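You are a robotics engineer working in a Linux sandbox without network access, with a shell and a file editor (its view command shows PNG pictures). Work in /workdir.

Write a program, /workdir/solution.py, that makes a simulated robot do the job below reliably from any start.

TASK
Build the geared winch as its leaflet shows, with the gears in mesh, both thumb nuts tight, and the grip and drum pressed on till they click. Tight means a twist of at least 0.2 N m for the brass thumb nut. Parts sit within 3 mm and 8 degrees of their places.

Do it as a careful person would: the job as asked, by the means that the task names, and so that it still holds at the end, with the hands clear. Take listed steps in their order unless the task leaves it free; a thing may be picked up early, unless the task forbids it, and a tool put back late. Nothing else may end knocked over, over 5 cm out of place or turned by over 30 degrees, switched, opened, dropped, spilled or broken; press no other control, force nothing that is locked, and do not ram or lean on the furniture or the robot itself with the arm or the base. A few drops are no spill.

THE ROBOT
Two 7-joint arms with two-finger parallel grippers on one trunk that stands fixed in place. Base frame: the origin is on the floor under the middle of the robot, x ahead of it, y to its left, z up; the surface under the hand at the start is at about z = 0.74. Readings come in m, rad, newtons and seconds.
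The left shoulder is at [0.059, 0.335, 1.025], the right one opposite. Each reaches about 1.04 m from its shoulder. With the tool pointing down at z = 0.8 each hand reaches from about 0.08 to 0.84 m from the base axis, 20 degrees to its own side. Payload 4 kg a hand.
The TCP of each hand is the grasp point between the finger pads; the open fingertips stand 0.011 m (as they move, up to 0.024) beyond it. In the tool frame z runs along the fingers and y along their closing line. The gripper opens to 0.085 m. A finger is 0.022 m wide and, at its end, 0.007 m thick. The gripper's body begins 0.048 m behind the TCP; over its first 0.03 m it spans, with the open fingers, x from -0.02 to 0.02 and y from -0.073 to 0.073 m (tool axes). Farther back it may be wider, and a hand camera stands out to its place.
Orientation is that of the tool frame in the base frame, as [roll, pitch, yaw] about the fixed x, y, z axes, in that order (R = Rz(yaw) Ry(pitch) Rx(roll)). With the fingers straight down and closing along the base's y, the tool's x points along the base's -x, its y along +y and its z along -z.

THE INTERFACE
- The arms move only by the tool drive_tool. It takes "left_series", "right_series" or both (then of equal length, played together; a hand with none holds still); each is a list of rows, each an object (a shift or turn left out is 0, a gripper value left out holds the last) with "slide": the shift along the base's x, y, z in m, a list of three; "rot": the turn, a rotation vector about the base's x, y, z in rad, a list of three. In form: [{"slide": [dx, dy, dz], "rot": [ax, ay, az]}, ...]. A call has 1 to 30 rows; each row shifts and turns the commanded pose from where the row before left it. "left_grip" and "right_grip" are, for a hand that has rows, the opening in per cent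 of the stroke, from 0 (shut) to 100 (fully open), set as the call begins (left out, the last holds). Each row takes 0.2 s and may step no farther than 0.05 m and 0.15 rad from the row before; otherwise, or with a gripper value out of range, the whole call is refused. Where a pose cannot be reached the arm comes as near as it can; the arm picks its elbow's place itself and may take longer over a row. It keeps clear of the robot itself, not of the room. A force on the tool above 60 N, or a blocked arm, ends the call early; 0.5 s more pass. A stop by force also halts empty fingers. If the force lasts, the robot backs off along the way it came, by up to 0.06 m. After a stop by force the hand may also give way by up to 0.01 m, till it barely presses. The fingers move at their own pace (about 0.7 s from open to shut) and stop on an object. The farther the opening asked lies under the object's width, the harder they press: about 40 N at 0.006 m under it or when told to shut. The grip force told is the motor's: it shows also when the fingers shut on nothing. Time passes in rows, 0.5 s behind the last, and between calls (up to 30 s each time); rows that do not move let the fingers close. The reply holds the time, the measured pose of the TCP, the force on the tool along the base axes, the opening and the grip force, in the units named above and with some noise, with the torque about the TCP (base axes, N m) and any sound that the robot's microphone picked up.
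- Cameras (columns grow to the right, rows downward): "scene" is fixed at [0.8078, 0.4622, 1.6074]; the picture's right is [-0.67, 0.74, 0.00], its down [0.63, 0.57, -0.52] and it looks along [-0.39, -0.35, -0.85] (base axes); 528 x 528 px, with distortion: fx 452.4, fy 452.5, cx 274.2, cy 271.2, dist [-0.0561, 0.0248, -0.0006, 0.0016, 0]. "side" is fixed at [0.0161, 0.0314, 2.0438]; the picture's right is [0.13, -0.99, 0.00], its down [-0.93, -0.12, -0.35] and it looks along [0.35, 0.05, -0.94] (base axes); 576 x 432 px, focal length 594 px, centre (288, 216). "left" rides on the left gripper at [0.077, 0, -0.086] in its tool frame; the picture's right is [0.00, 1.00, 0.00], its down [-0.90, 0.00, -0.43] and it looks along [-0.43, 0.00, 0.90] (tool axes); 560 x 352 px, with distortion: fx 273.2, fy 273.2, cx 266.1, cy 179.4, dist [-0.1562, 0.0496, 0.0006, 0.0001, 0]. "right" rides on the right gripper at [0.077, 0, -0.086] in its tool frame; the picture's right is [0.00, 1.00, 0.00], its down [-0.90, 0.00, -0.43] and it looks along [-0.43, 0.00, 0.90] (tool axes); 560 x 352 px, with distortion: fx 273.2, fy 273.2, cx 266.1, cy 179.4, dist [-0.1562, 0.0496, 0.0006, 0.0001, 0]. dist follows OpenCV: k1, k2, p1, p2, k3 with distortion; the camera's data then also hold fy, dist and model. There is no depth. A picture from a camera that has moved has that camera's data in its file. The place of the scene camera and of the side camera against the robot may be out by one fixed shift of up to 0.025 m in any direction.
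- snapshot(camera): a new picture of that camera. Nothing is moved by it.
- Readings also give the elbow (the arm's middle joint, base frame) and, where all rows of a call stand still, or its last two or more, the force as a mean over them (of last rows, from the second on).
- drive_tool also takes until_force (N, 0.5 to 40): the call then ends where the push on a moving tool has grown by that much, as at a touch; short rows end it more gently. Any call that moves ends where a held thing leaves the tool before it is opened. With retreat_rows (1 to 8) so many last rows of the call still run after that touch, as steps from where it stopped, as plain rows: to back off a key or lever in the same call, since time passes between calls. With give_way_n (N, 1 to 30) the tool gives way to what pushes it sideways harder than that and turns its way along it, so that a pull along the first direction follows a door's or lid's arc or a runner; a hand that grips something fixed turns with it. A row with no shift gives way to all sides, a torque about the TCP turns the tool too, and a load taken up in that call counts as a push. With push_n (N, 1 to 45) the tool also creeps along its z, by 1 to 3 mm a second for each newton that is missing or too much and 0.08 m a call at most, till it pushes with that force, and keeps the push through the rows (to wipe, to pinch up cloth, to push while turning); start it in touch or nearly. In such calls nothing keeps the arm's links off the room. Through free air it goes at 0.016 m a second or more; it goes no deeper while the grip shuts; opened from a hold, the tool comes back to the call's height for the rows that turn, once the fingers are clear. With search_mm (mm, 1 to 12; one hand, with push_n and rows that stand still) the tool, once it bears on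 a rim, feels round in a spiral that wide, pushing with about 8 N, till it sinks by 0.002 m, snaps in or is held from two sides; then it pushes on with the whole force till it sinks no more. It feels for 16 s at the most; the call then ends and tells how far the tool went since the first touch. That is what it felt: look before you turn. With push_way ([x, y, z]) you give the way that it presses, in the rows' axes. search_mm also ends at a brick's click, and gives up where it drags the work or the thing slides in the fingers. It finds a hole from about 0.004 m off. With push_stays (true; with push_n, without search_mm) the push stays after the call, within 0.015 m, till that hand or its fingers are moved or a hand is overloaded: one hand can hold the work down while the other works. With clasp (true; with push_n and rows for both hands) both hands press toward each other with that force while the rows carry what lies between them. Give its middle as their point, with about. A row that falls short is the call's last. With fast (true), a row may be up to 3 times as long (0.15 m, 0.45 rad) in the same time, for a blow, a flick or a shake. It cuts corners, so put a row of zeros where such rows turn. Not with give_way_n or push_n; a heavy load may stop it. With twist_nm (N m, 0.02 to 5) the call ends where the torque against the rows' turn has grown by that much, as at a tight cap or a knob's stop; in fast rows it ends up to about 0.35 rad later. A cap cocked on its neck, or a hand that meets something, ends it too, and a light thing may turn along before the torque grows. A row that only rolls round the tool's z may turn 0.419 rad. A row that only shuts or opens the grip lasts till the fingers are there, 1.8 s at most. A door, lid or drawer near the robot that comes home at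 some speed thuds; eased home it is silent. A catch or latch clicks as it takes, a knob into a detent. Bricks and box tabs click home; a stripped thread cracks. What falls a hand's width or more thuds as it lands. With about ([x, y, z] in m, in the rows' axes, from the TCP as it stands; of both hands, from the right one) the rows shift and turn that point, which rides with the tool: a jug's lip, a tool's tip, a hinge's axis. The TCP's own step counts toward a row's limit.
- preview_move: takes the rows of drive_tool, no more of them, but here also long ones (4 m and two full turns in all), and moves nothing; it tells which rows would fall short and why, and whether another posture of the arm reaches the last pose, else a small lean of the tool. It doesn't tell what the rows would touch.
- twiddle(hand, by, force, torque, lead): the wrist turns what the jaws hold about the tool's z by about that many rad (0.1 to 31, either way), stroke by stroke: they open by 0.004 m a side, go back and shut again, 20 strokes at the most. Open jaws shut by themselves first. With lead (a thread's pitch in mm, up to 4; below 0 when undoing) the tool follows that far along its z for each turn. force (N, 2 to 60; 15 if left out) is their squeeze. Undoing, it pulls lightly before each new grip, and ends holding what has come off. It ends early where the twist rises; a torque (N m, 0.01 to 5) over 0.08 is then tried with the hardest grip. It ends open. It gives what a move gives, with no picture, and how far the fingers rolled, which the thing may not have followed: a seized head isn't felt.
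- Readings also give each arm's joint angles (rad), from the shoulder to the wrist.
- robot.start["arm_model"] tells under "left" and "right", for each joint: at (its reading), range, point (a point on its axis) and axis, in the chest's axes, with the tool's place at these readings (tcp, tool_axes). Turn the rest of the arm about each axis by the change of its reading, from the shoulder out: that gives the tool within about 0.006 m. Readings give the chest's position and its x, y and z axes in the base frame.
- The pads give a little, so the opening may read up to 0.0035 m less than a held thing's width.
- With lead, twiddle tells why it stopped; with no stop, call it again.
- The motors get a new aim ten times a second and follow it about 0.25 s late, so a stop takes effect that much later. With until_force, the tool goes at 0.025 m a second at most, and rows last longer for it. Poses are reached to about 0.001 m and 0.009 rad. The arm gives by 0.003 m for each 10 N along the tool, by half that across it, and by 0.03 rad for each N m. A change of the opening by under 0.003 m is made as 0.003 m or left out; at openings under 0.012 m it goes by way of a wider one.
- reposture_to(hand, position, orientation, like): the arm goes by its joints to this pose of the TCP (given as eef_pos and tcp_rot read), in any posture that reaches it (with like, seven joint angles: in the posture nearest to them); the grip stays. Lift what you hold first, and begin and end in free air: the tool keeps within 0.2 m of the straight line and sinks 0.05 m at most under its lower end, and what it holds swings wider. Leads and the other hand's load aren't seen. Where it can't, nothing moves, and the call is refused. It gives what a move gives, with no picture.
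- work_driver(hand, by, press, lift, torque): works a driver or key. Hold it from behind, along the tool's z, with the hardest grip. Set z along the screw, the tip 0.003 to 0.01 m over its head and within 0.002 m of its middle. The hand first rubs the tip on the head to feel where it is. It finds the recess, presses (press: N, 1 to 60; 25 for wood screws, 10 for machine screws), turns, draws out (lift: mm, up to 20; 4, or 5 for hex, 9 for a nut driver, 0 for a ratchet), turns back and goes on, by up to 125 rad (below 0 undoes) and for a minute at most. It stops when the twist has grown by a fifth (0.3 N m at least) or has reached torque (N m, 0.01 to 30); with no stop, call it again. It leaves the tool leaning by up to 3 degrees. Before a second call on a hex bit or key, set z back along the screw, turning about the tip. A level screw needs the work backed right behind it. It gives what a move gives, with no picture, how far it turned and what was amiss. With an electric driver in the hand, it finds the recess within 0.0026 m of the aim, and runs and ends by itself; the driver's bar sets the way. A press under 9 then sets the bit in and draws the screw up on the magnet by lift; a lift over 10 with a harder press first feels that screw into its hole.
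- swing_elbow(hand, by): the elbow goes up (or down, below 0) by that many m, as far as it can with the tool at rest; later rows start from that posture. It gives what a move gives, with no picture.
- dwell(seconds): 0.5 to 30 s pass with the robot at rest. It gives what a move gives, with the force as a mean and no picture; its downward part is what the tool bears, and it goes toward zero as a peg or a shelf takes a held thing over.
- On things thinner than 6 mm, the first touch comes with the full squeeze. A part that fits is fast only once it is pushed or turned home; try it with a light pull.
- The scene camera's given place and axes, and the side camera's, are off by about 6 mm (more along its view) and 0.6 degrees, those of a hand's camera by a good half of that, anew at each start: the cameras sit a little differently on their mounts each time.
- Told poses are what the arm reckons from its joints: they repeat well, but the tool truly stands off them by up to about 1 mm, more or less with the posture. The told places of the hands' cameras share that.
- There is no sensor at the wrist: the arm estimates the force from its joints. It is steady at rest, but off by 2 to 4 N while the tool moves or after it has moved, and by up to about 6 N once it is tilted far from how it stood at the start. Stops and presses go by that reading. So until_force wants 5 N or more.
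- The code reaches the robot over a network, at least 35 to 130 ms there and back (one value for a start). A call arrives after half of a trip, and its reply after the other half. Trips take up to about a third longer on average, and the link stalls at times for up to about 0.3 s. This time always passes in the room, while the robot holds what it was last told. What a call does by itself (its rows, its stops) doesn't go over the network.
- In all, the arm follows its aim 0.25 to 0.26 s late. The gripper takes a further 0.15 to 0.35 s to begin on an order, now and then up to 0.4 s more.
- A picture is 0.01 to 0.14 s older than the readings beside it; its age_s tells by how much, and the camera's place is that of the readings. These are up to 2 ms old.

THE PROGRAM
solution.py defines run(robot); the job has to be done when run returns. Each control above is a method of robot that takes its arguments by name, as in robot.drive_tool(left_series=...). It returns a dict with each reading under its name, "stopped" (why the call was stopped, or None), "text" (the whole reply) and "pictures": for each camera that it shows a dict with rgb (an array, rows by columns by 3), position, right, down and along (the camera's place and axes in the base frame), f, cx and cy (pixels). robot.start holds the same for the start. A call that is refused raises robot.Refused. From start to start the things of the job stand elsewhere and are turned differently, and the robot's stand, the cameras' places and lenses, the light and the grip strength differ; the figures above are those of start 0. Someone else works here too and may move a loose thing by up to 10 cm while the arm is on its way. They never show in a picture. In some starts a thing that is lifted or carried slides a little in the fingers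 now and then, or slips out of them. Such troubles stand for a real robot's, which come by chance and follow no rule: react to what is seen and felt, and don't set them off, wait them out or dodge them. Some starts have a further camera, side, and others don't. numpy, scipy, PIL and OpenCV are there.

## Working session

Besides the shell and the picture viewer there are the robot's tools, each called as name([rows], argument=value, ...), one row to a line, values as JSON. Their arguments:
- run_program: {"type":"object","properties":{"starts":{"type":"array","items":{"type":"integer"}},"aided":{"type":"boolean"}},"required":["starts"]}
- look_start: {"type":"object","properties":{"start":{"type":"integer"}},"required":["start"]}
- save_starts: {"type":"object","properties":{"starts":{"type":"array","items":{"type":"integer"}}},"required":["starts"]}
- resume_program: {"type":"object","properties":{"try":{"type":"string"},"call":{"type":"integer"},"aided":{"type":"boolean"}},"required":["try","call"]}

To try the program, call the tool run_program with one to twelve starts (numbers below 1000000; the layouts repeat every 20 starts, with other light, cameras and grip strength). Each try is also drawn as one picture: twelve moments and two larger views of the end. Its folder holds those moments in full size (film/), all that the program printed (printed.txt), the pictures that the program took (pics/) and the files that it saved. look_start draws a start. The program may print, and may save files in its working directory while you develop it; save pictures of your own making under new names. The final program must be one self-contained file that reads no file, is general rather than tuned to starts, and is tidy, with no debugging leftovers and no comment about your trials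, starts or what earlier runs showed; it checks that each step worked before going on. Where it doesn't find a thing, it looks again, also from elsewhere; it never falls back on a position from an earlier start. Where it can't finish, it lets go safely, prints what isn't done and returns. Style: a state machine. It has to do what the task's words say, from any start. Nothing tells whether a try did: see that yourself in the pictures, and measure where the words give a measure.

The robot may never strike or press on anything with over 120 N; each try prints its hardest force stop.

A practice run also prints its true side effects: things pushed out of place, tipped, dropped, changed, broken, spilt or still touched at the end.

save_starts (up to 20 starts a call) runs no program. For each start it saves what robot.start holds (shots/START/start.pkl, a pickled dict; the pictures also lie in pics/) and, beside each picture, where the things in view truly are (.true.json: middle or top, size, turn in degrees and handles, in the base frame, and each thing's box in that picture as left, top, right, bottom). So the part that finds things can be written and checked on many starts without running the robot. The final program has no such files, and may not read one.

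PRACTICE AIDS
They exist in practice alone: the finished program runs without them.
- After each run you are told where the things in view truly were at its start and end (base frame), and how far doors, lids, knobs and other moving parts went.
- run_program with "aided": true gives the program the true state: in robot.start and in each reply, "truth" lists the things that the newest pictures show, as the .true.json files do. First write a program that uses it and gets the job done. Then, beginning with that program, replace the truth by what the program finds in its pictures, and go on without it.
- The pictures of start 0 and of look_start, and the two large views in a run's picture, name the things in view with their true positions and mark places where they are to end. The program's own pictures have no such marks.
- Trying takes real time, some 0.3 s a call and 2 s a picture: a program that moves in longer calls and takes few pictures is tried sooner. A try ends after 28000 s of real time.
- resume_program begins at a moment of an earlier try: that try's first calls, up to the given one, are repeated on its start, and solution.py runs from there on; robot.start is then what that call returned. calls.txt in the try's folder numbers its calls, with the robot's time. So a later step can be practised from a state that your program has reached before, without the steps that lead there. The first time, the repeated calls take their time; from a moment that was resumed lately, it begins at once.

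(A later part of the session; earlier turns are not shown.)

```bash
cd /workdir; cat src/44_find.py src/50_hand.py src/60_arm.py
```

```text
# ---------------------------------------------------------------- finding the parts

FAINT = 0.25  # a score up to this tells of no part
FAIR = 0.35  # a score from this on is acted upon
CLEAR = 0.6  # a score from this on needs no second look
LEANING = np.array([3 * MM, 3 * MM, 2 * MM, 0.2, 0.2, 0.2])
RESTING = np.array([3 * MM, 3 * MM, 1e-6, 1e-5, 1e-5, 0.2])


def board_grid(plate):
    """Points on the bare board."""
    grid = level_grid(plate @ BOARD_ON_PLATE, 145 * MM, 370 * MM, 5 * MM).reshape(-1, 3)
    return grid[(abs(plate.inverse().apply(grid)[:, :2]) > [50 * MM, 130 * MM]).any(1)]


def allow_for_board(view, plate):
    view.balance(board_grid(plate))
    corners = (plate @ BOARD_ON_PLATE).apply(BOARD.lumps[0][:4])
    view.discount(np.concatenate([line(a, b, 700)[0] for a, b in zip(corners, np.roll(corners, 1, 0))]))


def mosaic(views, colour, grid):
    """The mean likeness to a colour, at the grid's points, in the views that show them."""
    total, count = np.zeros(grid.shape[:2], np.float32), np.full(grid.shape[:2], 1e-3, np.float32)
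    for view in views:
        pixels = view.project(grid)
        shown = view.shows(pixels)
        total += view.sample(view.tints[colour], pixels) * shown
        count += shown
    return total / count


def white_pattern(views, frame, half_sizes, stencil, headings):
    """(score, pose) where a stencil of +1 for white and -1 for not white, in cells of 2 mm, fits best."""
    grid = level_grid(frame, *half_sizes, 2 * MM)
    white, side = mosaic(views, "white", grid), int(np.hypot(*stencil.shape)) | 1
    weights = np.where(stencil > 0, 1 / (stencil > 0).sum(), -1 / (stencil < 0).sum()).astype(np.float32)
    found, centre = [], (np.array(stencil.shape[::-1]) - 1) / 2
    for heading in headings:
        warp = cv2.getRotationMatrix2D(centre.tolist(), heading / DEG, 1.0)
        warp[:, 2] += side // 2 - centre
        score = cv2.filter2D(white, -1, cv2.warpAffine(weights, warp, (side, side)), borderType=cv2.BORDER_CONSTANT)
        at = np.unravel_index(score.argmax(), score.shape)
        found.append((score[at], Pose(grid[at], frame.rot).spun(heading)))
    return max(found, key=lambda pair: pair[0])


def find_leaflet(views, plate):
    """The pose of the leaflet's foot (x into the leaflet), or None."""
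    stencil = np.pad(np.ones((6, 210)), ((6, 0), (6, 6)), constant_values=-1)
    score, pose = white_pattern(views, plate @ at_mm(230, 0, -23), (0.13, 0.5), stencil, np.arange(-30, 31) * DEG)
    return pose if score > 0.4 else None


def blobs(kind, views, room):
    """Places where a patch of the part's colour and size stands out, clearest first; a standing axle shows its top."""
    grid = level_grid(room.plate @ at_mm(20, 0, 0), 0.25, 0.6, 2 * MM)
    grid[..., 2] = relief(room.supports(kind), grid, 0)
    size, score = 0.6 * kind.shape.radius / (2 * MM), 0
    for height in (4 * MM, kind.shape.height) if kind is AXLE else (7 * MM,):
        likeness = mosaic(views, kind.colour, grid + UP * height)
        score = np.maximum(score, cv2.GaussianBlur(likeness, (0, 0), size) - cv2.GaussianBlur(likeness, (0, 0), 2.2 * size))
    peaks = (score > 0.06) & (score == ndimage.maximum_filter(score, 9))
    return grid[peaks][np.argsort(-score[peaks])] + UP * 7 * MM


def agreement(view, kind, pose, shifts):
    """How well the picture's colours and edges agree with the part, for each shift of its pose."""
    middle = Part(kind, pose).middle
    moves = view.project(middle + shifts) - view.project(middle)
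    lumps = [np.clip(view.project(pose.apply(lump)), -50, view.size + 50) for lump in kind.shape.lumps]
    corner = np.floor(np.concatenate(lumps).min(0)).astype(int) - 6
    size = np.ceil(np.concatenate(lumps).max(0)).astype(int) + 7 - corner
    body = np.zeros(size[::-1], np.uint8)
    for lump in lumps:
        cv2.fillConvexPoly(body, cv2.convexHull(np.round((lump - corner) * 16).astype(np.int32)), 1, shift=4)
    ring = cv2.dilate(body, cv2.getStructuringElement(cv2.MORPH_ELLIPSE, (9, 9))) - body
    stencil = np.zeros((*body.shape, 3), np.float32)
    stencil[..., 0] = 0.5 * (body / body.sum() - ring / ring.sum())
    _, pixels, normals = edges_in(view, kind.shape, pose)
    columns, rows = np.clip(np.round(pixels - corner).astype(int), 0, size - 1).T
    np.add.at(stencil[..., 1:], (rows, columns), doubled(normals) / max(len(pixels), 1))
    first = np.floor(moves.min(0)).astype(int)
    window = (size + np.ceil(moves.max(0)).astype(int) - first + 1).tolist()
    cut = np.c_[np.eye(2), -(corner + first)]
    evidence = np.dstack([cv2.warpAffine(image, cut, window) for image in (view.tints[kind.colour], view.edges)])
    return view.sample(cv2.matchTemplate(evidence, stencil, cv2.TM_CCORR), moves - first)


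def best_shift(kind, views, pose, shifts):
    """(score, pose) after the shift at which the part agrees best with the views."""
    score = np.mean([agreement(view, kind, pose, shifts) for view in views], axis=0)
    return score.max(), pose.shifted(shifts[score.argmax()])


def guesses(kind, views, room, near, reach, step):
    """(score, pose) for each attitude of a round part that rests within `reach` of a place, best first."""
    spread = level_grid(Pose(), reach, reach, 0.8 * MM).reshape(-1, 3)
    levels = product((room.fixed(SURFACES), room.supports(kind)), (-6 * MM, 3 * MM))
    shifts = np.unique(np.concatenate([spread + np.outer(relief(blocks, near + spread, margin) - BOARD_Z, UP)
                                       for blocks, margin in levels]), axis=0)
    found = []
    for rot in kind.shape.attitudes(step):
        if not kind.reversible or rot[2, 2] > -1e-6:
            foot = near - rot[:, 2] * kind.shape.height / 2
            pose = Pose([*foot[:2], BOARD_Z - (kind.shape.hull @ rot[2]).min()], rot)
            found.append(best_shift(kind, views, pose, shifts))
    return sorted(found, key=lambda pair: -pair[0])


def refine(kind, views, pose, slack):
    """(score, pose) after fitting the part's edges, for a gear over all ways that its teeth may stand."""
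    shape = kind.shape
    for _ in range(2 if shape.teeth > 1 else 0):
        starts = [pose.spun(k * 2 * np.pi / 96) for k in range(96 // shape.teeth)]
        pose, _ = max((fit(shape, views, start, slack, (4, 3, 2)) for start in starts), key=lambda pair: pair[1])
    pose, match = fit(shape, views, pose, slack)
    return match + 0.5 * best_shift(kind, views, pose, np.zeros((1, 3)))[0], pose


def dull_known_things(views, room):
    """Let only a lost axle glint, not the tops of the studs or of the parts that are in their places."""
    studs = [Part(AXLE, room.plate @ at_mm(0, y, 10)) for y in STUD_Y]
    parts = [part for part in room.loose if room.is_racked(part) or part.kind not in (AXLE, BRIDGE)]
    for view, part in product(views, [*studs, *parts, *room.built.values()]):
        points = part.hull
        view.dull(np.c_[points[:, :2], np.maximum(points[:, 2], points[:, 2].max() - 12 * MM)])


def glint(view, pose):
    """How clearly (0 to 1) an axle glints: on its upper end where it stands, else all along its side."""
    heights = np.linspace(3 * MM, 35 * MM, 9) if pose.tilt > 30 * DEG else [AXLE.shape.height]
    rings = pose.apply([circle(3.5 * MM if len(heights) > 1 else MM, z, 16)[0] for z in heights])
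    return np.percentile(view.sample(view.glints, view.project(rings)).max(1), 30)


def doubt(part, views, supports):
    """How much less likely a part is for reaching into what it rests on, or for being steel that does not glint."""
    dullness = 0.22 - 0.3 * max(glint(view, part.pose) for view in views) if part.kind is AXLE else 0
    return ramp(-clearance(supports, part.hull, 0), 2 * MM, 12 * MM) + dullness


def foot_by_bore(part, views):
    """The pose of a part whose ends look alike but for the bore in its foot."""
    def bore(pose):
        return max((hole_in(view, pose) for view in views if unit(pose.pos - view.pos) @ pose.axis > 0.35), default=0.12)

    return max(part.pose, part.flipped, key=bore)


def pinpoint(kind, views, room, rough):
    """(score, exact pose) of such a part where a rough one lies; on level ground it hardly leans."""
    supports = room.supports(kind)
    if kind is AXLE:
        dull_known_things(views, room)
    if kind is BRIDGE:
        levels = np.unique(relief(supports, rough.hull, 3 * MM))
        starts = [Pose([*rough.pose.pos[:2], z], turn(UP * rough.pose.heading)) for z in levels]
        trials = [(fit(kind.shape, views, pose, slack, (8, 6, 4, 3))[0], slack)
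                  for pose in starts for slack in (RESTING, LEANING)]
    else:
        ranked = [pose for _, pose in guesses(kind, views, room, rough.middle, 14 * MM, 15 * DEG)]
        trials = [(pose, LEANING) for pose in ranked[:6]]
        for tilt in (0, np.pi / 2, np.pi):
            trials += [(pose, RESTING) for pose in ranked if abs(pose.tilt - tilt) < 0.01][:1]
    fitted, odds, lengths = [], [], []
    for start, slack in trials:
        score, pose = refine(kind, views, start, slack)
        part = Part(kind, pose)
        level = np.ptp([relief(supports, part.hull, margin) for margin in (0, 2 * MM)]) < MM
        fitted.append((score - doubt(part, views, supports), pose))
        odds.append((0.2 if level else 0.08) * (slack is RESTING))
        lengths.append(sum(len(edges_in(view, kind.shape, pose)[0]) for view in views) + 1)
    weights = np.sqrt(np.array(lengths) / max(lengths))
    score, pose = fitted[np.argmax(np.array([score - 0.4 for score, _ in fitted]) * weights + odds)]
    return score, foot_by_bore(Part(kind, pose), views) if kind in (GRIP, DRUM) else pose


def identify(rough, views, room, wanted):
    """(score, exact pose) of a part; the score is 0 where another of the wanted kinds fits the pictures better."""
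    kind = rough.kind
    if room.is_racked(rough):
        taken = hole_is_open(views, rough.pose.pos + UP * RACK_DEPTH)
        return float(not taken), fit(RACKED_AXLE, views, rough.pose, RESTING)[0]
    score, pose = pinpoint(kind, views, room, rough)
    rivals = [rival for group in LOOK_ALIKES if kind in group for rival in group if rival in wanted - {kind}]
    return score * all(pinpoint(rival, views, room, rough)[0] < score + 0.1 for rival in rivals), pose


def sightings(kind, views, room):
    """(score, part) for all that may be a part of this kind in a survey, away from known things of its colour."""
    if kind is BRIDGE:
        stencil = np.pad(np.ones((14, 113)), 4, constant_values=-1)
        frame = room.plate @ at_mm(-60, 0, 0)
        score, top = white_pattern(views, frame, (0.26, 0.4), stencil, np.arange(-90, 90, 2) * DEG)
        return [(score, Part(kind, top.shifted(-UP * 5 * MM)))]
    if kind is AXLE:
        dull_known_things(views, room)
    known = [part for part in [*room.built.values(), *room.loose] if part.kind.colour == kind.colour]
    leaflet = room.leaflet_block
    blocks = [leaflet, *(block for part in known for block in part.blocks)]
    column, found = np.outer(np.arange(-10, 50, 10), UP * MM), []
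    for place in [place for place in blobs(kind, views, room) if clearance(blocks, place + column, 1) > 4 * MM][:12]:
        showing = [view for view in views if view.shows(view.project(place), 15)
                   and leaflet.distance(np.linspace(place, view.pos, 60)).min() > 0]
        showing.sort(key=lambda view: np.linalg.norm(view.pos - place))
        if showing:
            ranked = guesses(kind, showing[:3], room, place, 10 * MM, 30 * DEG)
            found.append(max(((score - doubt(Part(kind, pose), showing, room.supports(kind)), Part(kind, pose))
                              for score, pose in ranked), key=lambda pair: pair[0]))
    return found


def likeliest(kinds, seen):
    """One part for each of the kinds, each at a place of its own, chosen from (score, part) pairs."""
    places, best = [], {}
    for score, part in sorted(seen, key=lambda pair: -pair[0]):
        place = next((k for k, other in enumerate(places) if other.distance(part.middle) < 17 * MM), len(places))
        places += [part] * (place == len(places))
        best.setdefault((part.kind, place), (score, part))
    scores = np.array([[best.get((kind, place), [0])[0] for place in range(len(places))] for kind in kinds], ndmin=2)
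    pairs = zip(*linear_sum_assignment(np.where(scores > FAINT, scores, 0), maximize=True))
    return [best[kinds[row], place][1] for row, place in pairs if scores[row, place] > FAINT]


# ---------------------------------------------------------------- the hand, and ways to hold a part

STROKE = 85 * MM
CAMERA_ON_TOOL = np.array([77, 0, -86]) * MM


def fingertip(opening):
    """How far beyond the TCP the fingers end."""
    return np.sqrt((57.15 * MM) ** 2 - (opening / 2 - 4.9 * MM) ** 2) - 33.2 * MM


def shell(x, y, z, step):
    """Points on the faces of a box, from its (low, high) along each axis in mm."""
    ticks = [np.linspace(low, high, int(np.ceil((high - low) / step)) + 1) for low, high in (x, y, z)]
    points = np.stack(np.meshgrid(*ticks), -1).reshape(-1, 3)
    return points[((points == points.min(0)) | (points == points.max(0))).any(1)] * MM


HOUSING = np.concatenate([
    shell((-20, 20), (-73, 73), (-100, -48), 12),  # gripper's body
    shell((30, 102), (-28, 28), (-125, -83), 12),  # camera
    shell((-58, -20), (-30, 30), (-125, -83), 12),  # box opposite the camera
    shell((-48, 48), (-48, 48), (-260, -100), 12),  # wrist
])


@lru_cache
def finger_points(narrow, wide):
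    """The room that the fingers take as they go between two openings."""
    tip, inner, outer = fingertip(narrow) / MM, narrow / 2 / MM, wide / 2 / MM
    finger = np.concatenate([shell((-11, 11), (inner, outer + 7), (tip - 6, tip), 3.2),
                             shell((-11, 11), (inner, outer + 13.5), (tip - 38, tip - 6), 5.5),
                             shell((-15, 15), (inner + 7, outer + 32), (tip - 65, tip - 38), 6.5)])
    return np.concatenate([finger, finger * [1, -1, 1]])


def hand_block(tool):
    return box_mm((0, 0), (0, 0), (-400, 25), 105).placed(tool)


@dataclass(frozen=True)
class Grasp:
    """The tool's pose at a part, the waist between its jaws, the opening to come and go with, and the drawback."""
    tool: Pose
    waist: Waist
    opening: float
    cost: float

    @property
    def fingers(self):
        return finger_points(self.waist.width * MM, self.opening)


@dataclass(eq=False)
class Load(Part):
    """A held part; its pose is in the tool's axes."""
    grasp: Grasp


def with_openings(tool, waist, cost):
    return [Grasp(tool, waist, (waist.width + play) * MM, cost + drawback) for play, drawback in ((12, 0), (7, 0.8))]


def grasps_at(shape, waist, leans, drawback):
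    """Ways to hold a waist across the y axis; good ones have long contact with the pads, little lean and roomy jaws."""
    width, length = waist.width * MM, waist.high - waist.low
    tip = fingertip(width)
    contact = np.outer(np.arange(waist.low + 0.25, waist.high, 0.5), UP * MM)
    wider = [block for block in shape.blocks if block.radius > width / 2 + MM]
    for lean, side, depth in product(leans, range(-9, 10, 3), np.arange(length + 6, 2, -1.5 if length < 25 else -3)):
        rot = turn([0, lean * DEG, 0]) @ pointing_down(0)
        height = waist.high - depth if abs(lean) <= 90 else waist.low + depth
        tool = Pose(np.array([side, 0, height]) * MM - rot[:, 2] * tip, rot)
        across, _, along = tool.inverse().apply(contact).T
        touch = 0.5 * np.sum((abs(across) < 9.5 * MM) & (along < tip) & (along > tip - 28 * MM))
        if touch >= 4 and clearance(wider, tool.apply(finger_points(width, width + 12 * MM)), MM) >= MM:
            cost = drawback + 2 * ramp(touch, min(18, length), 3) ** 2 + (lean / 35) ** 2 + (side / 9) ** 2
            yield from with_openings(tool.shifted([waist.aside * MM, 0, 0]), waist, cost)


def grasps_by_ends(shape):
    """Ways to hold a lying round part between its end faces; they serve to move it into the open."""
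    waist = Waist(shape.height / MM, 0, shape.height / MM)
    rot = turn([np.pi / 2, 0, 0])
    for side, beyond in product((0, -4.5, 4.5, -9, 9), (6, 2, -1)):
        tip = np.array([side * MM, 0, 0]) + rot[:, 2] * beyond * MM + UP * shape.height / 2
        yield from with_openings(Pose(tip - rot[:, 2] * fingertip(shape.height), rot), waist, 7 + abs(side) / 9 - beyond / 6)


@lru_cache
def grasps(kind, for_seat):
    """All ways to hold a part for its seat, or else for putting it by; best first."""
    leans = range(-60, 61, 10) if for_seat or kind.reversible or kind is BRIDGE else range(-180, 180, 10)
    found = [grasp for rank, waist in enumerate(kind.waists) for grasp in grasps_at(kind.shape, waist, leans, 3 * rank)]
    if not for_seat and kind is not BRIDGE:
        found += grasps_by_ends(kind.shape)
    return sorted(found, key=lambda grasp: grasp.cost)


# ---------------------------------------------------------------- an arm

class Setback(Exception):
    """Something did not go as planned; the state machine decides how to go on."""


class Loss(Setback):
    """The hand no longer has its part; `part` is where it last held it."""

    def __init__(self, why, part):
        super().__init__(why)
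        self.part = part


class Arm:
    def __init__(self, robot, hand):
        self.robot, self.hand, self.reply = robot, hand, robot.start
        self.side = 1 if hand == "left" else -1
        self.kinematics = Kinematics(robot.start["arm_model"][hand], np.array(robot.start["chest position"]))
        self.home = Pose([0.3, 0.38 * self.side, 1.0], pointing_down(np.pi))
        self.aim = self.pose  # the commanded pose, from which rows count
        self.mount = np.zeros(6)
        self.plate = None  # where the plate is by this arm's readings
        self.load = None
        self.clicks = 0
        self.missed_postures = []

    def reading(self, name):
        return np.array(self.reply[f"{self.hand}_{name}"])

    @property
    def pose(self):
        return Pose(self.reading("eef_pos"), Rotation.from_euler("xyz", self.reading("tcp_rot")).as_matrix())

    @property
    def points(self):
        """The hand and its load, in the tool's axes."""
        opening = round(float(self.reading("opening")), 3)
        return np.concatenate([finger_points(opening, opening), HOUSING, *([self.load.hull] if self.load else [])])

    def grips(self, waist):
        return -3.8 * MM < self.reading("opening") - waist.width * MM < 2 * MM

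    def joints_for(self, pose):
        """Joint angles for a pose that is not too far over on the other arm's side, or None."""
        joints = self.kinematics.solve(pose) if pose.pos[1] * self.side > -0.25 else None
        return joints if joints is not None and joints[0] * self.side > -1.25 else None

    def reluctance(self, pose):
        """The drawback of a pose within reach: a long roll, a wrist turned over, a posture that it failed to get to."""
        joints = self.joints_for(pose)
        failures = sum(abs(joints - other)[:6].max() < 0.4 for other in self.missed_postures)
        return 0.03 * abs(self.roll_to(pose)) + 2 * (joints[5] < 0) + 8 * failures

    def can_glide(self, poses):
        """Whether the arm reaches all these poses without turning its wrist over."""
        joints = list(takewhile(lambda found: found is not None, map(self.joints_for, poses)))
        return len(joints) == len(poses) and np.ptp(joints, axis=0).max() < 1.5

    def note(self, reply, aim=None):
        """Take in a reply; returns whether the call ran to its end."""
        self.reply = reply
        reached = aim is not None and not reply["stopped"] and np.linalg.norm(aim.pos - self.pose.pos) < 3.5 * MM
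        self.aim = aim if reached else self.pose
        self.clicks += bool(re.search(r"heard:.*(snap|click)", reply["text"]))
        if self.load and not self.grips(self.load.grasp.waist):
            self.lose("has left the fingers")
        return not reply["stopped"]

    def lose(self, how):
        part, self.load = Part(self.load.kind, self.pose @ self.load.pose), None
        raise Loss(f"the {part.kind.name} {how}", part)

    def drive(self, rows, aim=None, **options):
        return self.note(self.robot.drive_tool(**{f"{self.hand}_series": rows}, **options), aim)

    def glide(self, goal, step=15 * MM, **options):
        """Go straight to a pose."""
        shift, spin = goal.pos - self.aim.pos, turn_vector(goal.rot @ self.aim.rot.T)
        count = int(np.clip(np.ceil(max(np.linalg.norm(shift) / step, np.linalg.norm(spin) / 0.1)), 1, 29))
        rows = [{"slide": (shift / count).tolist(), "rot": (spin / count).tolist()}] * count
        return self.drive(rows + [{}], goal, **options)

    def roll_to(self, goal):
        """The turn about the tool's z that brings the last joint to its angle at a pose."""
        return (self.joints_for(goal)[6] - self.reading("joint angles")[6]) * self.kinematics.signs[6]

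    def swing(self, goal):
        """Go by the joints to a pose, with the elbow up."""
        reply = self.robot.reposture_to(hand=self.hand, position=goal.pos.tolist(), like=self.joints_for(goal).tolist(),
                                        orientation=Rotation.from_matrix(goal.rot).as_euler("xyz").tolist())
        if not self.note(reply, goal):
            raise Setback(reply["stopped"])

    def push_down(self, force, **options):
        self.drive([{}] * 5, push_n=force, push_way=[0, 0, -1], **options)

    def open(self, opening):
        self.load = None
        self.drive([{}], self.aim, **{f"{self.hand}_grip": float(np.clip(100 * opening / STROKE, 0, 100))})

    def shut(self):
        self.open(0.0)

    def look(self):
        self.drive([{}], self.aim)
        picture = self.robot.snapshot(camera=self.hand)["pictures"][self.hand]
        return View(picture, self.mount, self.pose.apply(CAMERA_ON_TOOL))
```

```bash
cd /workdir; cat src/70_room.py
```

```text
# ---------------------------------------------------------------- the room, and planning moves in it

TIGHT = 1.2 * MM
ROOMY = 12 * MM
HOVER_Z = 0.875


@dataclass(frozen=True)
class Choice:
    """A tool pose to work at, its drawback, and how far above its rest a part is let go there."""
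    tool: Pose = None
    cost: float = np.inf
    drop: float = 0.0


@dataclass(frozen=True)
class Seat:
    """A part's pose at rest, the spins about its axis (degrees) that do as well, and its depth on a peg or in a hole."""
    pose: Pose
    spins: range
    depth: float = 0.0

    def choices(self, load):
        drops = np.arange(0, max(self.depth - 5 * MM, MM), 3 * MM)[:6]
        tools = [self.pose.spun(spin * DEG) @ load.pose.inverse() for spin in self.spins]
        return [Choice(tool.shifted(UP * drop), drop / (3 * MM) + 0.1 * abs(tool.rot[0, 0]), drop)
                for tool in tools for drop in drops]


@dataclass(frozen=True)
class Spot:
    """A free place on the board, where a part is set down as nearly upright as the grasp allows."""
    point: np.ndarray

    def choices(self, load):
        for pitch in range(-60, 61, 10):
            rot = pointing_down(0) @ turn([0, pitch * DEG, 0])
            held = Part(load.kind, Pose(rot=rot) @ load.pose)
            tool = Pose(-np.array([*held.middle[:2], held.hull[:, 2].min()]), rot)
            cost = held.pose.tilt / (4 * DEG) + abs(pitch) / 60
            for yaw, drop in product(range(0, 360, 30), (0, 8 * MM)):
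                yield Choice(Pose(self.point + UP * drop).spun(yaw * DEG) @ tool, cost + drop / (4 * MM), drop)


class Room:
    def __init__(self, arms):
        self.arms = arms
        self.plate = Pose([0.45, 0, PLATE_Z])
        self.leaflet = None
        self.loose = []
        self.built = {}

    def fixed(self, blocks):
        return [block.placed(self.plate) for block in blocks]

    @property
    def leaflet_block(self):
        return LEAFLET.placed(self.leaflet) if self.leaflet else LEAFLET_UNKNOWN.placed(self.plate)

    def things(self, without=None):
        """All that stands on the bench, as blocks."""
        parts = [part for part in [*self.loose, *self.built.values()] if part is not without]
        return [self.leaflet_block, *self.fixed([WALL, *FIXTURES]), *(block for part in parts for block in part.blocks)]

    def supports(self, kind):
        """What a part of this kind may have come to rest on."""
        parts = [*self.built.values(), *(part for part in self.loose if part.kind is BRIDGE is not kind)]
        return [*self.fixed(SURFACES + FIXTURES), *(block for part in parts for block in part.blocks)]

    def is_racked(self, part):
        return part.kind is AXLE and any(np.linalg.norm(part.pose.pos - (self.plate @ slot).pos) < 4 * MM for slot in RACK_SLOTS)

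    def forget(self, part):
        self.loose = [other for other in self.loose if other is not part]
        self.built = {step: other for step, other in self.built.items() if other is not part}

    def shift_board(self, move):
        self.plate = move @ self.plate
        for arm in self.arms:
            arm.plate = move @ arm.plate
        for part in [*self.loose, *self.built.values()]:
            part.pose = move @ part.pose

    def in_the_way(self, arm):
        """What a travelling hand keeps clear of."""
        hands = [hand_block(other.pose) for other in self.arms if other is not arm]
        return [*self.fixed([LITTER]), *hands, *self.things()]

    def clear_of_all(self, arm, tool, way, points):
        """The nearest pose along a way at which a hand is in free air."""
        blocks = self.in_the_way(arm)
        poses = (tool.shifted(way * distance) for distance in np.arange(0, 0.2, 5 * MM))
        return next((pose for pose in poses if clearance(blocks, pose.apply(points), 1) > ROOMY + 3 * MM),
                    tool.shifted(way * 0.08))

    def route(self, arm, goal, lowest):
        """Poses by which the arm can swing to a goal, or None; short and low, but by no detour below the `lowest`."""
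        if arm.joints_for(goal) is None:
            return None
        here, blocks, points = arm.aim, self.in_the_way(arm), arm.points
        margin = min(clearance(blocks, pose.apply(points), ROOMY) for pose in (here, goal)) - 4 * MM

        @lru_cache(None)
        def is_clear(*ends):
            start, end = (arm.reading("joint angles") if pose is here else arm.joints_for(pose) for pose in ends)
            if start is None or end is None:
                return False
            count = int(abs(end - start) @ [80, 80, 40, 60, 30, 30, 10]) + 2
            poses = (arm.kinematics.forward(joints)[0] for joints in np.linspace(end, start, count, endpoint=False))
            return all(clearance(blocks, pose.apply(points), ROOMY) >= margin for pose in poses)

        def detours(pose):
            inward = unit((arm.kinematics.shoulder - pose.pos) * [1, 1, 0])
            steps = ((0.02, 0), (0.05, 0), (0.05, 0.06), (0.1, 0.03), (0.16, 0.1))
            return enumerate([[], *([pose.shifted(UP * up + inward * back)] for up, back in steps)])

        hubs = [(0, []), (7 - 2 * lowest, [Pose([0.38, (here.pos[1] + goal.pos[1]) / 2, 1.0], arm.home.rot)])]
        ends = [(rank + 20 * (rank < lowest), last) for rank, last in detours(goal) if arm.can_glide([goal, *last])]
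        ranked = sorted(product(detours(here), hubs, ends), key=lambda legs: sum(leg[0] for leg in legs))
        routes = ([stop for _, leg in legs for stop in leg] + [goal] for legs in ranked)
        return next((stops for stops in routes if all(is_clear(*pair) for pair in pairwise([here, *stops]))), None)

    def viewpoint(self, arm, point, back, yaw, pitch=0):
        """A free pose that points the tool at a place from a distance, leaning no more than it must; or None."""
        across = np.cross(UP, unit((point - arm.kinematics.shoulder) * [1, 1, 0]))
        blocks = self.in_the_way(arm)
        for farther, lean in product((0, 0.03), (0, -10, 10, -20, 20, -30)):
            rot = turn(across * lean * DEG) @ pointing_down(yaw * DEG) @ turn([0, pitch * DEG, 0])
            pose = Pose(point - (back + farther) * rot[:, 2], rot)
            if arm.joints_for(pose) is not None and clearance(blocks, pose.apply(arm.points), ROOMY) >= ROOMY:
                return pose
        return None

    def viewpoints(self, arm, point, back):
        """Poses round a place: first two that see it from opposite sides, then the most different others."""
        poses = [pose for yaw in range(0, 360, 30) if (pose := self.viewpoint(arm, point, back, yaw))]
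        eye = {pose: unit(pose.apply(CAMERA_ON_TOOL) - point) for pose in poses}
        roll = {pose: abs(arm.roll_to(pose)) for pose in poses}
        pairs = combinations(sorted(poses, key=roll.get), 2)
        chosen = list(max(pairs, default=poses, key=lambda pair: np.linalg.norm(eye[pair[0]] - eye[pair[1]])
                          - 0.02 * roll[pair[0]] - 0.3 * abs(eye[pair[0]][2] - eye[pair[1]][2])))
        while len(chosen) < min(4, len(poses)):
            chosen.append(max(poses, key=lambda pose: min(np.linalg.norm(eye[pose] - eye[c]) for c in chosen)))
        return chosen

    def resting_places(self, kind, near):
        """Places where a part can be put by, to be taken up afresh; the roomiest first."""
        if kind is BRIDGE:
            return [Seat(self.plate @ BRIDGE_REST, range(0, 360, 180))]
        spots = level_grid(self.plate @ at_mm(-30, 0, -14), 0.1, 0.34, 20 * MM).reshape(-1, 3)
        blocks = [*self.things(), *self.fixed(SURFACES[2:])]
        room = np.min([block.distance(spots + UP * 5 * MM) for block in blocks], axis=0)
        best = np.argsort(0.05 * np.linalg.norm(spots - near, axis=1) - np.minimum(room, 70 * MM))
        return [Spot(spot) for spot in spots[best[:9:4]]]

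    def way_into_the_open(self, part):
        """The level shift that gives a part the most room, without running it into anything or off the table."""
        blocks, hull = [*self.things(without=part), *self.fixed(SURFACES[2:])], part.hull + UP * 2 * MM

        def room(shift):
            return min(clearance(blocks, hull + shift, 25 * MM), (hull + shift - self.plate.pos)[:, 0].min() + 0.2)

        paths = (np.outer(np.arange(5, 45, 5) * MM, turn(UP * angle * DEG)[0]) for angle in range(0, 360, 15))
        shifts = [shift for path in paths for shift in takewhile(lambda shift: room(shift) > -4 * MM, path)]
        return max(shifts, key=lambda shift: room(shift) + np.linalg.norm(shift) / 20, default=None)


class Planner:
    """Chooses how a hand takes a part and how it stands to put it down."""

    def __init__(self, room, part=None):
        self.arms, self.surfaces, self.things = room.arms, room.fixed(SURFACES), room.things(without=part)

    def best(self, arm, choices, fingers, limit=np.inf, backwards=False):
        """The choice with the least drawback that the arm can reach, and leave upwards and perhaps backwards too."""
        best = Choice(cost=limit)
        for choice in sorted(choices, key=lambda choice: choice.cost):
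            if choice.cost >= best.cost - 0.1:
                break
            tool = choice.tool
            poses = [tool, *(tool.shifted(way * max(HOVER_Z - tool.pos[2], 0.03) / max(way[2], 0.7))
                             for way in [UP, -tool.axis][:1 + backwards])]
            if clearance(self.surfaces, tool.apply(fingers), TIGHT) < TIGHT or not arm.can_glide(poses):
                continue
            room = clearance(self.things, tool.apply(fingers), ROOMY)
            cost = choice.cost + ramp(room, ROOMY, TIGHT) ** 2 + arm.reluctance(tool)
            if room >= TIGHT and cost < best.cost:
                housing = np.concatenate([pose.apply(HOUSING) for pose in poses])
                blocks = [*self.surfaces, *self.things, *(hand_block(a.home) for a in self.arms if a is not arm)]
                if clearance(blocks, housing, ROOMY) >= ROOMY / 2:
                    best = Choice(tool, cost, choice.drop)
        return best if best.tool else Choice()

    def pick(self, arm, part, grasp, limit):
        ends = [part.pose, part.flipped] if part.kind.reversible else [part.pose]
        tools = [end.spun(way * DEG) @ grasp.tool for end in ends for way in grasp.waist.ways]
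        choices = [Choice(tool, ((np.pi - tool.tilt) / (35 * DEG)) ** 2 + 0.1 * abs(tool.rot[0, 0]) + 3 * tool.rot[2, 1] ** 2)
                   for tool in tools if tool.tilt > 115 * DEG]
        return self.best(arm, choices, grasp.fingers, limit, backwards=True)

    def place(self, arm, load, goal, limit=np.inf):
        return self.best(arm, goal.choices(load), load.grasp.fingers, limit)

    def plan(self, arm, part, goal):
        """The grasp that suits both the part and the goal best, or None."""
        best, limit = None, np.inf
        for grasp in grasps(part.kind, isinstance(goal, Seat)):
            if grasp.cost > limit - 0.25:
                break
            pick = self.pick(arm, part, grasp, limit - grasp.cost)
            if pick.tool:
                load = Load(part.kind, grasp.tool.inverse().spun(-grasp.waist.ways[0] * DEG), grasp)
                place = self.place(arm, load, goal, limit - grasp.cost - pick.cost)
                if place.tool:
                    limit = grasp.cost + pick.cost + place.cost
                    best = Grasp(pick.tool, grasp.waist, grasp.opening, limit)
        return best
```

```bash
cd /workdir; cat src/80_machine.py
```

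```text
# ---------------------------------------------------------------- the state machine

SETBACKS_PER_STEP = 16
PUT_DOWNS_PER_STEP = 8
FEEL = 8  # N: the push that ends a guarded move
TUG = 18  # N: the pull that ends a lift
NUT_TORQUE = 0.35
NUT_LEAD = 1.25


class State(Enum):
    ORIENT = auto()
    CALIBRATE = auto()
    SURVEY = auto()
    LOCATE = auto()
    PICK = auto()
    DRAG = auto()
    CARRY = auto()
    LOWER = auto()
    PUT_BY = auto()
    INSPECT = auto()
    SCREW = auto()
    PRESS = auto()
    NEXT = auto()
    RETRIEVE = auto()
    RECOVER = auto()
    FINISH = auto()
    END = auto()


class Builder:
    """Each state is the method of its name, and returns the next state."""

    def __init__(self, robot):
        self.robot = robot
        self.arms = [Arm(robot, hand) for hand in HANDS]
        self.room = Room(self.arms)
        self.todo = list(STEPS)
        self.surveys = 0  # how many were made since a part was last picked
        self.first_sight = {}  # for each arm, the poses and views of the first survey
        self.part = None  # the loose part to be picked
        self.plainly_seen = None  # the loose part that last showed beyond doubt
        self.trouble = None
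        self.opening = STROKE  # the opening with which the fingers come and go
        self.place = None  # how the hand is to stand when it lets go over the seat
        self.let_go = 0.0  # how far above its rest the part was let go
        self.begin_step()

    def begin_step(self):
        self.setbacks = self.put_downs = 0
        self.decoys = []  # places where the step's part was looked for in vain
        self.perched = False  # whether the part hangs on its peg above its seat
        self.fastened = False
        for arm in self.arms:
            arm.clicks, arm.missed_postures = 0, []

    def run(self):
        state = State.ORIENT
        while state is not State.END:
            try:
                state = getattr(self, state.name.lower())()
            except (Setback, self.robot.Refused) as trouble:
                print(f"{state.name}: {trouble}")
                self.trouble = trouble
                self.setbacks += 1
                if self.setbacks > SETBACKS_PER_STEP:
                    state = State.FINISH
                else:
                    state = State.RETRIEVE if isinstance(trouble, Loss) else State.RECOVER

    # -------------------------------------------------------------- moves that several states make

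    @property
    def step(self):
        return self.todo[0]

    @property
    def clicked(self):
        return any(arm.clicks for arm in self.arms)

    def travel(self, goal):
        """Swing to a pose; where there is no way, or the arm refuses it, rise and try a higher one."""
        arm = self.arm
        for lowest in (0, 4, 5):
            with suppress(self.robot.Refused):
                if stops := self.room.route(arm, goal, lowest):
                    for stop in stops:
                        arm.swing(stop)
                    return
            arm.glide(arm.aim.shifted(UP * np.clip(arm.home.pos[2] - arm.aim.pos[2], 0, 0.08)))
        if arm.joints_for(goal) is not None:
            arm.missed_postures.append(arm.joints_for(goal))
        raise Setback(f"the {arm.hand} arm has no free way")

    def park(self):
        if np.linalg.norm(self.arm.pose.pos - self.arm.home.pos) > 5 * MM:
            self.travel(self.arm.home)

    def use(self, arm):
        """Work with this arm, the other one parked."""
        self.arm = next(other for other in self.arms if other is not arm)
        self.park()
        self.arm = arm

    def withdraw(self, way=UP):
        """Go straight into free air, far enough for the fingers to open; a part that is stuck is given up."""
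        arm = self.arm
        goal = self.room.clear_of_all(arm, arm.aim, way, np.concatenate([arm.points, finger_points(0.0, STROKE)]))
        if not arm.load:
            arm.glide(goal)
        elif not arm.glide(goal, 5 * MM, until_force=TUG):
            arm.lose("is stuck")
        if np.linalg.norm(arm.pose.pos - goal.pos) > 3.5 * MM:
            arm.glide(goal)

    def look_from(self, poses):
        if self.arm.reading("opening") < STROKE - 3 * MM:
            self.arm.open(STROKE)
        views = []
        for pose in filter(None, poses):
            self.travel(pose)
            views.append(self.arm.look())
            allow_for_board(views[-1], self.room.plate)
        return views

    def seat(self):
        """The step's goal; a wheel is turned so that its gaps meet the teeth of the gear before it."""
        step, plate, heading = self.step, self.arm.plate, 0.0
        if step.meshes:
            heading = -(self.room.built[STEPS[STEPS.index(step) - 1]].pose.heading - plate.heading) / 2
        return Seat((plate @ at_mm(0, step.y, step.rest)).spun(heading), range(0, 360, 180 if step.kind is BRIDGE else 15),
                    (step.entry - step.rest) * MM)

    def stand_over(self, part, height, opening):
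        """Bring a hand, pointing down, over a part; returns the pose with the fingertips at a height."""
        planner, found = Planner(self.room, part), {}
        for arm in self.arms:
            point = (arm.plate @ self.room.plate.inverse()).apply([*part.middle[:2], height])
            tools = [Pose(point + UP * fingertip(opening), pointing_down(yaw * DEG)) for yaw in range(0, 360, 30)]
            cost = np.linalg.norm(arm.kinematics.shoulder - point) - 0.1 * (arm is self.arm)
            found[arm] = planner.best(arm, [Choice(tool, cost + 0.2 * (1 - tool.rot[0, 0])) for tool in tools],
                                      finger_points(opening, opening))
        arm = min(found, key=lambda arm: found[arm].cost)
        if found[arm].tool is None:
            raise Setback(f"no hand can stand over the {part.kind.name}")
        self.use(arm)
        arm.open(opening)
        self.travel(self.room.clear_of_all(arm, found[arm].tool, UP, arm.points))
        return found[arm].tool

    def start_over(self):
        """The state that follows when the part has been moved aside."""
        self.put_downs += 1
        return State.INSPECT if self.put_downs <= PUT_DOWNS_PER_STEP else State.FINISH

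    # -------------------------------------------------------------- getting to know the bench

    def orient(self):
        """Find the base plate: in the first pictures, or else from above the bench."""
        def views():
            yield from (View(self.robot.start["pictures"][hand]) for hand in HANDS if not self.setbacks)
            for arm, y in product(self.arms, (0.1, -0.1)):
                self.use(arm)
                yield from self.look_from([Pose([0.46, y * arm.side, 0.98], pointing_down(arm.side * 90 * DEG))])

        plate = next(filter(None, map(find_plate, views())), None)
        if plate is None:
            raise Setback("the base plate is not to be seen")
        self.room.plate = Pose([*plate.pos[:2], PLATE_Z], turn(UP * plate.heading))
        return State.CALIBRATE

    def calibrate(self):
        """Measure how each camera sits on its hand, and where the plate is, from the plate's holes."""
        shots = [(30, 0.16, 180, 0), (30, 0.09, 180, 0), (80, 0.09, 180, 0), (-30, 0.09, 180, 20),
                 (30, 0.09, 90, 0), (0, 0.09, 270, 0), (0, 0.09, 270, -25)]
        for arm in self.arms:
            self.use(arm)
            views = self.look_from([self.room.viewpoint(arm, self.room.plate.apply([-20 * MM, y * MM * arm.side, 0]),
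                                                        back, yaw * arm.side, pitch) for y, back, yaw, pitch in shots])
            mount, plate, miss = calibrate(views, self.room.plate)
            if miss > 0.6:
                raise Setback(f"the {arm.hand} camera's pictures of the plate don't agree")
            arm.mount, arm.plate = mount, plate
        self.room.plate = Pose([*np.mean([arm.plate.pos[:2] for arm in self.arms], 0), PLATE_Z], plate.rot)
        self.room.loose = [Part(AXLE, self.room.plate @ slot) for slot in RACK_SLOTS]
        self.room.loose.append(Part(BRIDGE, self.room.plate @ BRIDGE_REST))
        return State.SURVEY

    def survey(self):
        """Find the leaflet and the loose parts: from where the bench was first seen, and by turns from elsewhere."""
        room, views = self.room, []
        x, skew = ((-30, 0), (-80, 20), (-30, 0), (10, -20))[self.surveys % 4]
        self.surveys += 1
        for arm in sorted(self.arms, key=lambda arm: arm is not self.arm):
            self.use(arm)
            poses = [room.viewpoint(arm, room.plate.apply([x * MM, y * MM * arm.side, 0]), 0.2, (yaw + skew) * arm.side)
                     for y, yaw in ((110, 270), (330, 270), (330, 90), (110, 90))]
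            poses, before = (poses, []) if skew else self.first_sight.get(arm, (poses, []))
            now = self.look_from(poses)
            self.first_sight.setdefault(arm, (poses, [copy(view) for view in now]))
            for view, earlier in zip(now, before):
                view.compare(earlier, board_grid(room.plate))
            views += now
        room.leaflet = find_leaflet(views, room.plate) or room.leaflet
        room.loose = [part for part in room.loose if part.kind is BRIDGE or room.is_racked(part)]
        wanted = Counter(step.kind for step in self.todo) - Counter(part.kind for part in room.loose)
        seen = [(self.weighed(score, part), part) for kind in wanted for score, part in sightings(kind, views, room)]
        room.loose += likeliest(list(wanted.elements()), seen)
        return State.LOCATE

    def weighed(self, score, part):
        """The longer the step's part is missed, the fainter the sightings that count, but not where it was sought in vain."""
        if part.kind is not self.step.kind:
            return score
        failures = sum(part.distance(decoy) < 15 * MM for decoy in self.decoys)
        return FAINT + (score + 0.03 * min(self.surveys, 5) - FAINT) / 4**failures

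    def doubt_place(self, part):
        """Have a loose part sought afresh."""
        self.decoys.append(part.middle)
        if part in self.room.loose and not self.room.is_racked(part):
            self.room.forget(part)

    # -------------------------------------------------------------- one part

    def drawback(self, arm, part):
        """How ill an arm suits the taking of a part to its seat."""
        grasp = Planner(self.room, part).plan(arm, part, self.seat())
        return (grasp.cost if grasp else 20) + 3 * part.distance(arm.kinematics.shoulder) - 0.4 * (arm is self.arm)

    def locate(self):
        """Look closely at the step's part."""
        room, kind = self.room, self.step.kind
        rough = min((part for part in room.loose if part.kind is kind), default=None,
                    key=lambda part: part.distance(self.seat().pose.pos))
        if rough is None:
            raise Setback(f"no {kind.name} is to be seen")
        self.use(min(self.arms, key=lambda arm: self.drawback(arm, rough)))
        poses = room.viewpoints(self.arm, rough.middle, 0.09)
        if len(poses) < 2:
            self.doubt_place(rough)
            raise Setback(f"the {kind.name} is out of reach")
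        views = self.look_from(poses[:2])
        score, pose = identify(rough, views, room, {step.kind for step in self.todo})
        if score > FAINT and (score < CLEAR or pose.tilt > 2 * DEG):
            views += self.look_from(poses[2:])
            score, pose = identify(Part(kind, pose), views, room, {step.kind for step in self.todo})
        if score < FAIR:
            room.forget(rough)
            self.decoys.append(rough.middle)
            raise Setback(f"the {kind.name} is not where it was")
        rough.pose, self.part = pose, rough
        self.plainly_seen = rough if score >= CLEAR else None
        return State.PICK

    def choose_grasp(self):
        """A grasp that serves the seat, or else one with which the part can be put by."""
        planner = Planner(self.room, self.part)
        for goal in [self.seat(), *self.room.resting_places(self.part.kind, self.part.middle)]:
            for arm in sorted(self.arms, key=lambda arm: arm is not self.arm):
                if grasp := planner.plan(arm, self.part, goal):
                    return arm, grasp
        return None, None

    def pick(self):
        part, self.perched = self.part, False
        arm, grasp = self.choose_grasp()
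        if grasp is None:
            return State.DRAG
        self.use(arm)
        tool, self.opening = grasp.tool, grasp.opening
        arm.open(self.opening)
        self.travel(self.room.clear_of_all(arm, tool, -tool.axis, arm.points))
        arm.glide(tool, 5 * MM, until_force=FEEL)
        arrived = np.linalg.norm(arm.pose.pos - tool.pos) < 2.5 * MM
        if arrived:
            arm.shut()
        if not (arrived and arm.grips(grasp.waist)):
            arm.open(self.opening)
            self.withdraw(-tool.axis)
            self.doubt_place(part)
            raise Setback(f"the fingers did not get the {part.kind.name}")
        upside_down = part.kind.reversible and part.pose.axis @ tool.axis > 0
        held = Pose(arm.pose.pos, tool.rot).inverse() @ (part.flipped if upside_down else part.pose)
        self.room.forget(part)
        arm.load = Load(part.kind, held.shifted(Part(part.kind, held).middle * [0, -1, 0]), grasp)
        self.surveys = 0
        self.withdraw()
        return State.CARRY

    def drag(self):
        """Draw a part that the jaws can't get round into the open, with the shut fingertips on top of it."""
        part, shift = self.part, self.room.way_into_the_open(self.part)
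        self.doubt_place(part)
        if part is not self.plainly_seen or shift is None:
            raise Setback(f"there is no way to take the {part.kind.name}")
        tool = self.stand_over(part, part.hull[:, 2].max(), 0.0)
        arm = self.arm
        if not arm.glide(tool.shifted(-UP * 12 * MM), 2.5 * MM, until_force=6):
            arm.glide(arm.aim.shifted(shift), 3 * MM, push_n=8, push_way=[0, 0, -1])
        self.room.loose.append(Part(part.kind, part.pose.shifted(shift)))
        self.withdraw()
        return self.start_over()

    def carry(self):
        """Bring the part over its seat, if the grasp allows that."""
        arm, seat = self.arm, self.seat()
        self.place = Planner(self.room).place(arm, arm.load, seat)
        if self.place.tool is None:
            return State.PUT_BY
        self.travel(self.room.clear_of_all(arm, self.place.tool.shifted(UP * (seat.depth - self.place.drop)), UP, arm.points))
        return State.LOWER

    def lower(self):
        """Let the part down onto its peg or into its hole, feeling for the way where it sticks, and let go."""
        arm, load, seat = self.arm, self.arm.load, self.seat()
        target, depth = self.place.tool @ load.pose, seat.depth - self.place.drop
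        twists = [0.012, -0.012] if load.kind is BRIDGE else [4 * DEG, -4 * DEG, 7.5 * DEG] * self.step.meshes
        twist, searched, on_rim = 0.0, False, max(depth - 3 * MM, 3.5 * MM)

        def tool(height):
            return target.spun(twist).shifted(UP * height) @ load.pose.inverse()

        def short():
            return (arm.pose @ load.pose).pos[2] - target.pos[2]

        if arm.glide(tool(depth + 3 * MM), 5 * MM, until_force=FEEL):
            arm.glide(tool(-MM), 2.5 * MM, until_force=FEEL)
        while 1.5 * MM < short() < depth + 12 * MM:
            if short() > on_rim and not searched:
                arm.push_down(10, search_mm=4)
                target, searched = Pose([*(arm.pose @ load.pose).pos[:2], target.pos[2]], target.rot), True
            elif twists:
                twist = twists.pop(0)
                arm.glide(tool(short() + 2 * MM))
            else:
                break
            if short() > 1.5 * MM:
                arm.glide(tool(-MM), 2.5 * MM, until_force=FEEL)
        if short() > on_rim and not self.clicked:
            raise Setback(f"the {load.kind.name} does not go down")
        self.let_go = short() + self.place.drop
        self.room.built[self.step] = Part(load.kind, Pose(seat.pose.pos, turn(UP * (arm.pose @ load.pose).heading)))
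        arm.open(self.opening)
        self.withdraw()
        return State.INSPECT

    def put_by(self):
        """Set the part down in a free place, to take it up afresh."""
        arm, load, planner = self.arm, self.arm.load, Planner(self.room)
        choices = [planner.place(arm, load, goal) for goal in self.room.resting_places(load.kind, arm.pose.pos)]
        tool = min(choices, key=lambda choice: choice.cost).tool
        if tool is None:
            raise Setback(f"there is no way to put the {load.kind.name} down")
        self.travel(self.room.clear_of_all(arm, tool, UP, arm.points))
        if arm.glide(tool.shifted(UP * 10 * MM), 5 * MM, until_force=FEEL):
            arm.glide(tool.shifted(-UP * 2 * MM), 1.5 * MM, until_force=6)
        self.room.loose.append(Part(load.kind, tool @ load.pose))
        arm.open(self.opening)
        self.withdraw()
        return self.start_over()

    def look_at_seat(self):
        """Views of the step's seat from both sides of the plate."""
        point = Part(self.step.kind, self.seat().pose).middle
        for arm in sorted(self.arms, key=lambda arm: arm is not self.arm):
            poses = [next(filter(None, (self.room.viewpoint(arm, point, 0.08, yaw * arm.side, pitch)
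                                        for pitch, yaw in product((-15, 0), yaws))), None)
                     for yaws in ((180, 150, 210, 120, 240), (30, 330, 60, 300, 90, 270))]
            if any(poses):
                self.use(arm)
                return self.look_from(poses)
        raise Setback(f"the seat of the {self.step.kind.name} is out of sight")

    def inspect(self):
        """See whether the plate is where it was, and whether the part, if it has been put on, sits where it belongs."""
        step, room, views = self.step, self.room, self.look_at_seat()
        if plate := shifted_plate(views, self.arm.plate, STEPS[:STEPS.index(step)]):
            room.shift_board(plate @ self.arm.plate.inverse())
        if step not in room.built:
            return State.SURVEY if len(room.loose) < len(self.todo) else State.LOCATE
        part = room.built[step]
        seat = Pose(self.seat().pose.pos, part.pose.rot)
        score, pose = find_on_peg(step, views, seat, self.let_go + 2 * MM)
        part.pose = Pose([*seat.pos[:2], pose.pos[2]], turn(UP * pose.heading))
        if score < FAIR:
            room.forget(part)
            raise Setback(f"the {step.kind.name} is not on its seat")
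        if step.fastening and not self.fastened:
            return State[step.fastening.upper()]
        if pose.pos[2] - self.arm.plate.pos[2] > (step.home + 4) * MM:
            self.part, self.fastened, self.perched = part, False, not step.fastening
            raise Setback(f"the {step.kind.name} sits too high")
        return State.NEXT

    def screw(self):
        """Run the nut down until a further turn at full torque no longer moves it."""
        tool = self.stand_over(self.room.built[self.step], PLATE_Z + (self.step.home + 5) * MM, 38 * MM)
        arm = self.arm
        for _ in range(7):
            arm.glide(Pose(tool.pos, arm.aim.rot), 5 * MM, until_force=FEEL)
            reply = self.robot.twiddle(hand=arm.hand, by=31, force=20, torque=NUT_TORQUE, lead=NUT_LEAD)
            arm.note(reply)
            rolled = re.search(r"fingers rolled: (-?[\d.]+)", reply["text"])
            if "torque" in (reply["stopped"] or "") and rolled and float(rolled[1]) < 0.3:
                self.fastened = True
                self.withdraw()
                return State.INSPECT
        raise Setback("the thumb nut does not come tight")

    def press(self):
        """Press on the part with shut fingers, harder and harder, until it clicks."""
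        kind = self.step.kind
        tool = self.stand_over(self.room.built[self.step], PLATE_Z + self.step.rest * MM + kind.shape.height, 0.0)
        arm = self.arm
        arm.glide(tool.shifted(-UP * 3 * MM), 2.5 * MM, until_force=6)
        for force in (18, 27, 36, 45):
            arm.push_down(force)
            if self.clicked:
                self.fastened = True
                self.withdraw()
                return State.INSPECT
        raise Setback(f"the {kind.name} does not click")

    def next(self):
        self.todo.pop(0)
        self.begin_step()
        return State.LOCATE if self.todo else State.FINISH

    # -------------------------------------------------------------- setbacks and the end

    def retrieve(self):
        """A part that was lost over its seat, or over the place it was taken from, is first looked for there."""
        lost, seat = self.trouble.part, self.seat()
        if lost.distance(seat.pose.pos) < 15 * MM:
            self.part, self.let_go = Part(lost.kind, seat.pose), seat.depth
            if lost.kind is AXLE:  # only a grip tells whether it stands in its hole or lies across it
                self.room.loose.append(self.part)
                self.perched = True
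            else:
                self.room.built[self.step] = self.part
        elif lost.distance(self.part.middle) < 15 * MM:
            self.room.loose.append(self.part)
        return State.RECOVER

    def recover(self):
        """Get the hand clear and take up the work at the right place."""
        arm = self.arm
        if self.arms[-1].plate is None:
            return State.ORIENT
        if not arm.load and arm.reading("opening") < self.opening - 3 * MM:
            arm.open(self.opening)
        self.withdraw()
        if arm.load:
            return State.PUT_BY
        return State.PICK if self.perched else State.INSPECT

    def finish(self):
        """Put down whatever is held, take the hands away and tell what is left."""
        try:
            if self.arm.load:
                self.arm.glide(Pose([*self.arm.aim.pos[:2], TABLE_Z], self.arm.aim.rot), 5 * MM, until_force=FEEL)
                self.arm.open(self.opening)
            self.withdraw()
            self.park()
        except (Setback, self.robot.Refused) as trouble:
            print(f"FINISH: {trouble}")
        print("Not done: " + ", ".join(step.kind.name for step in self.todo) if self.todo else "The winch is built.")
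        return State.END


def run(robot):
    Builder(robot).run()
```

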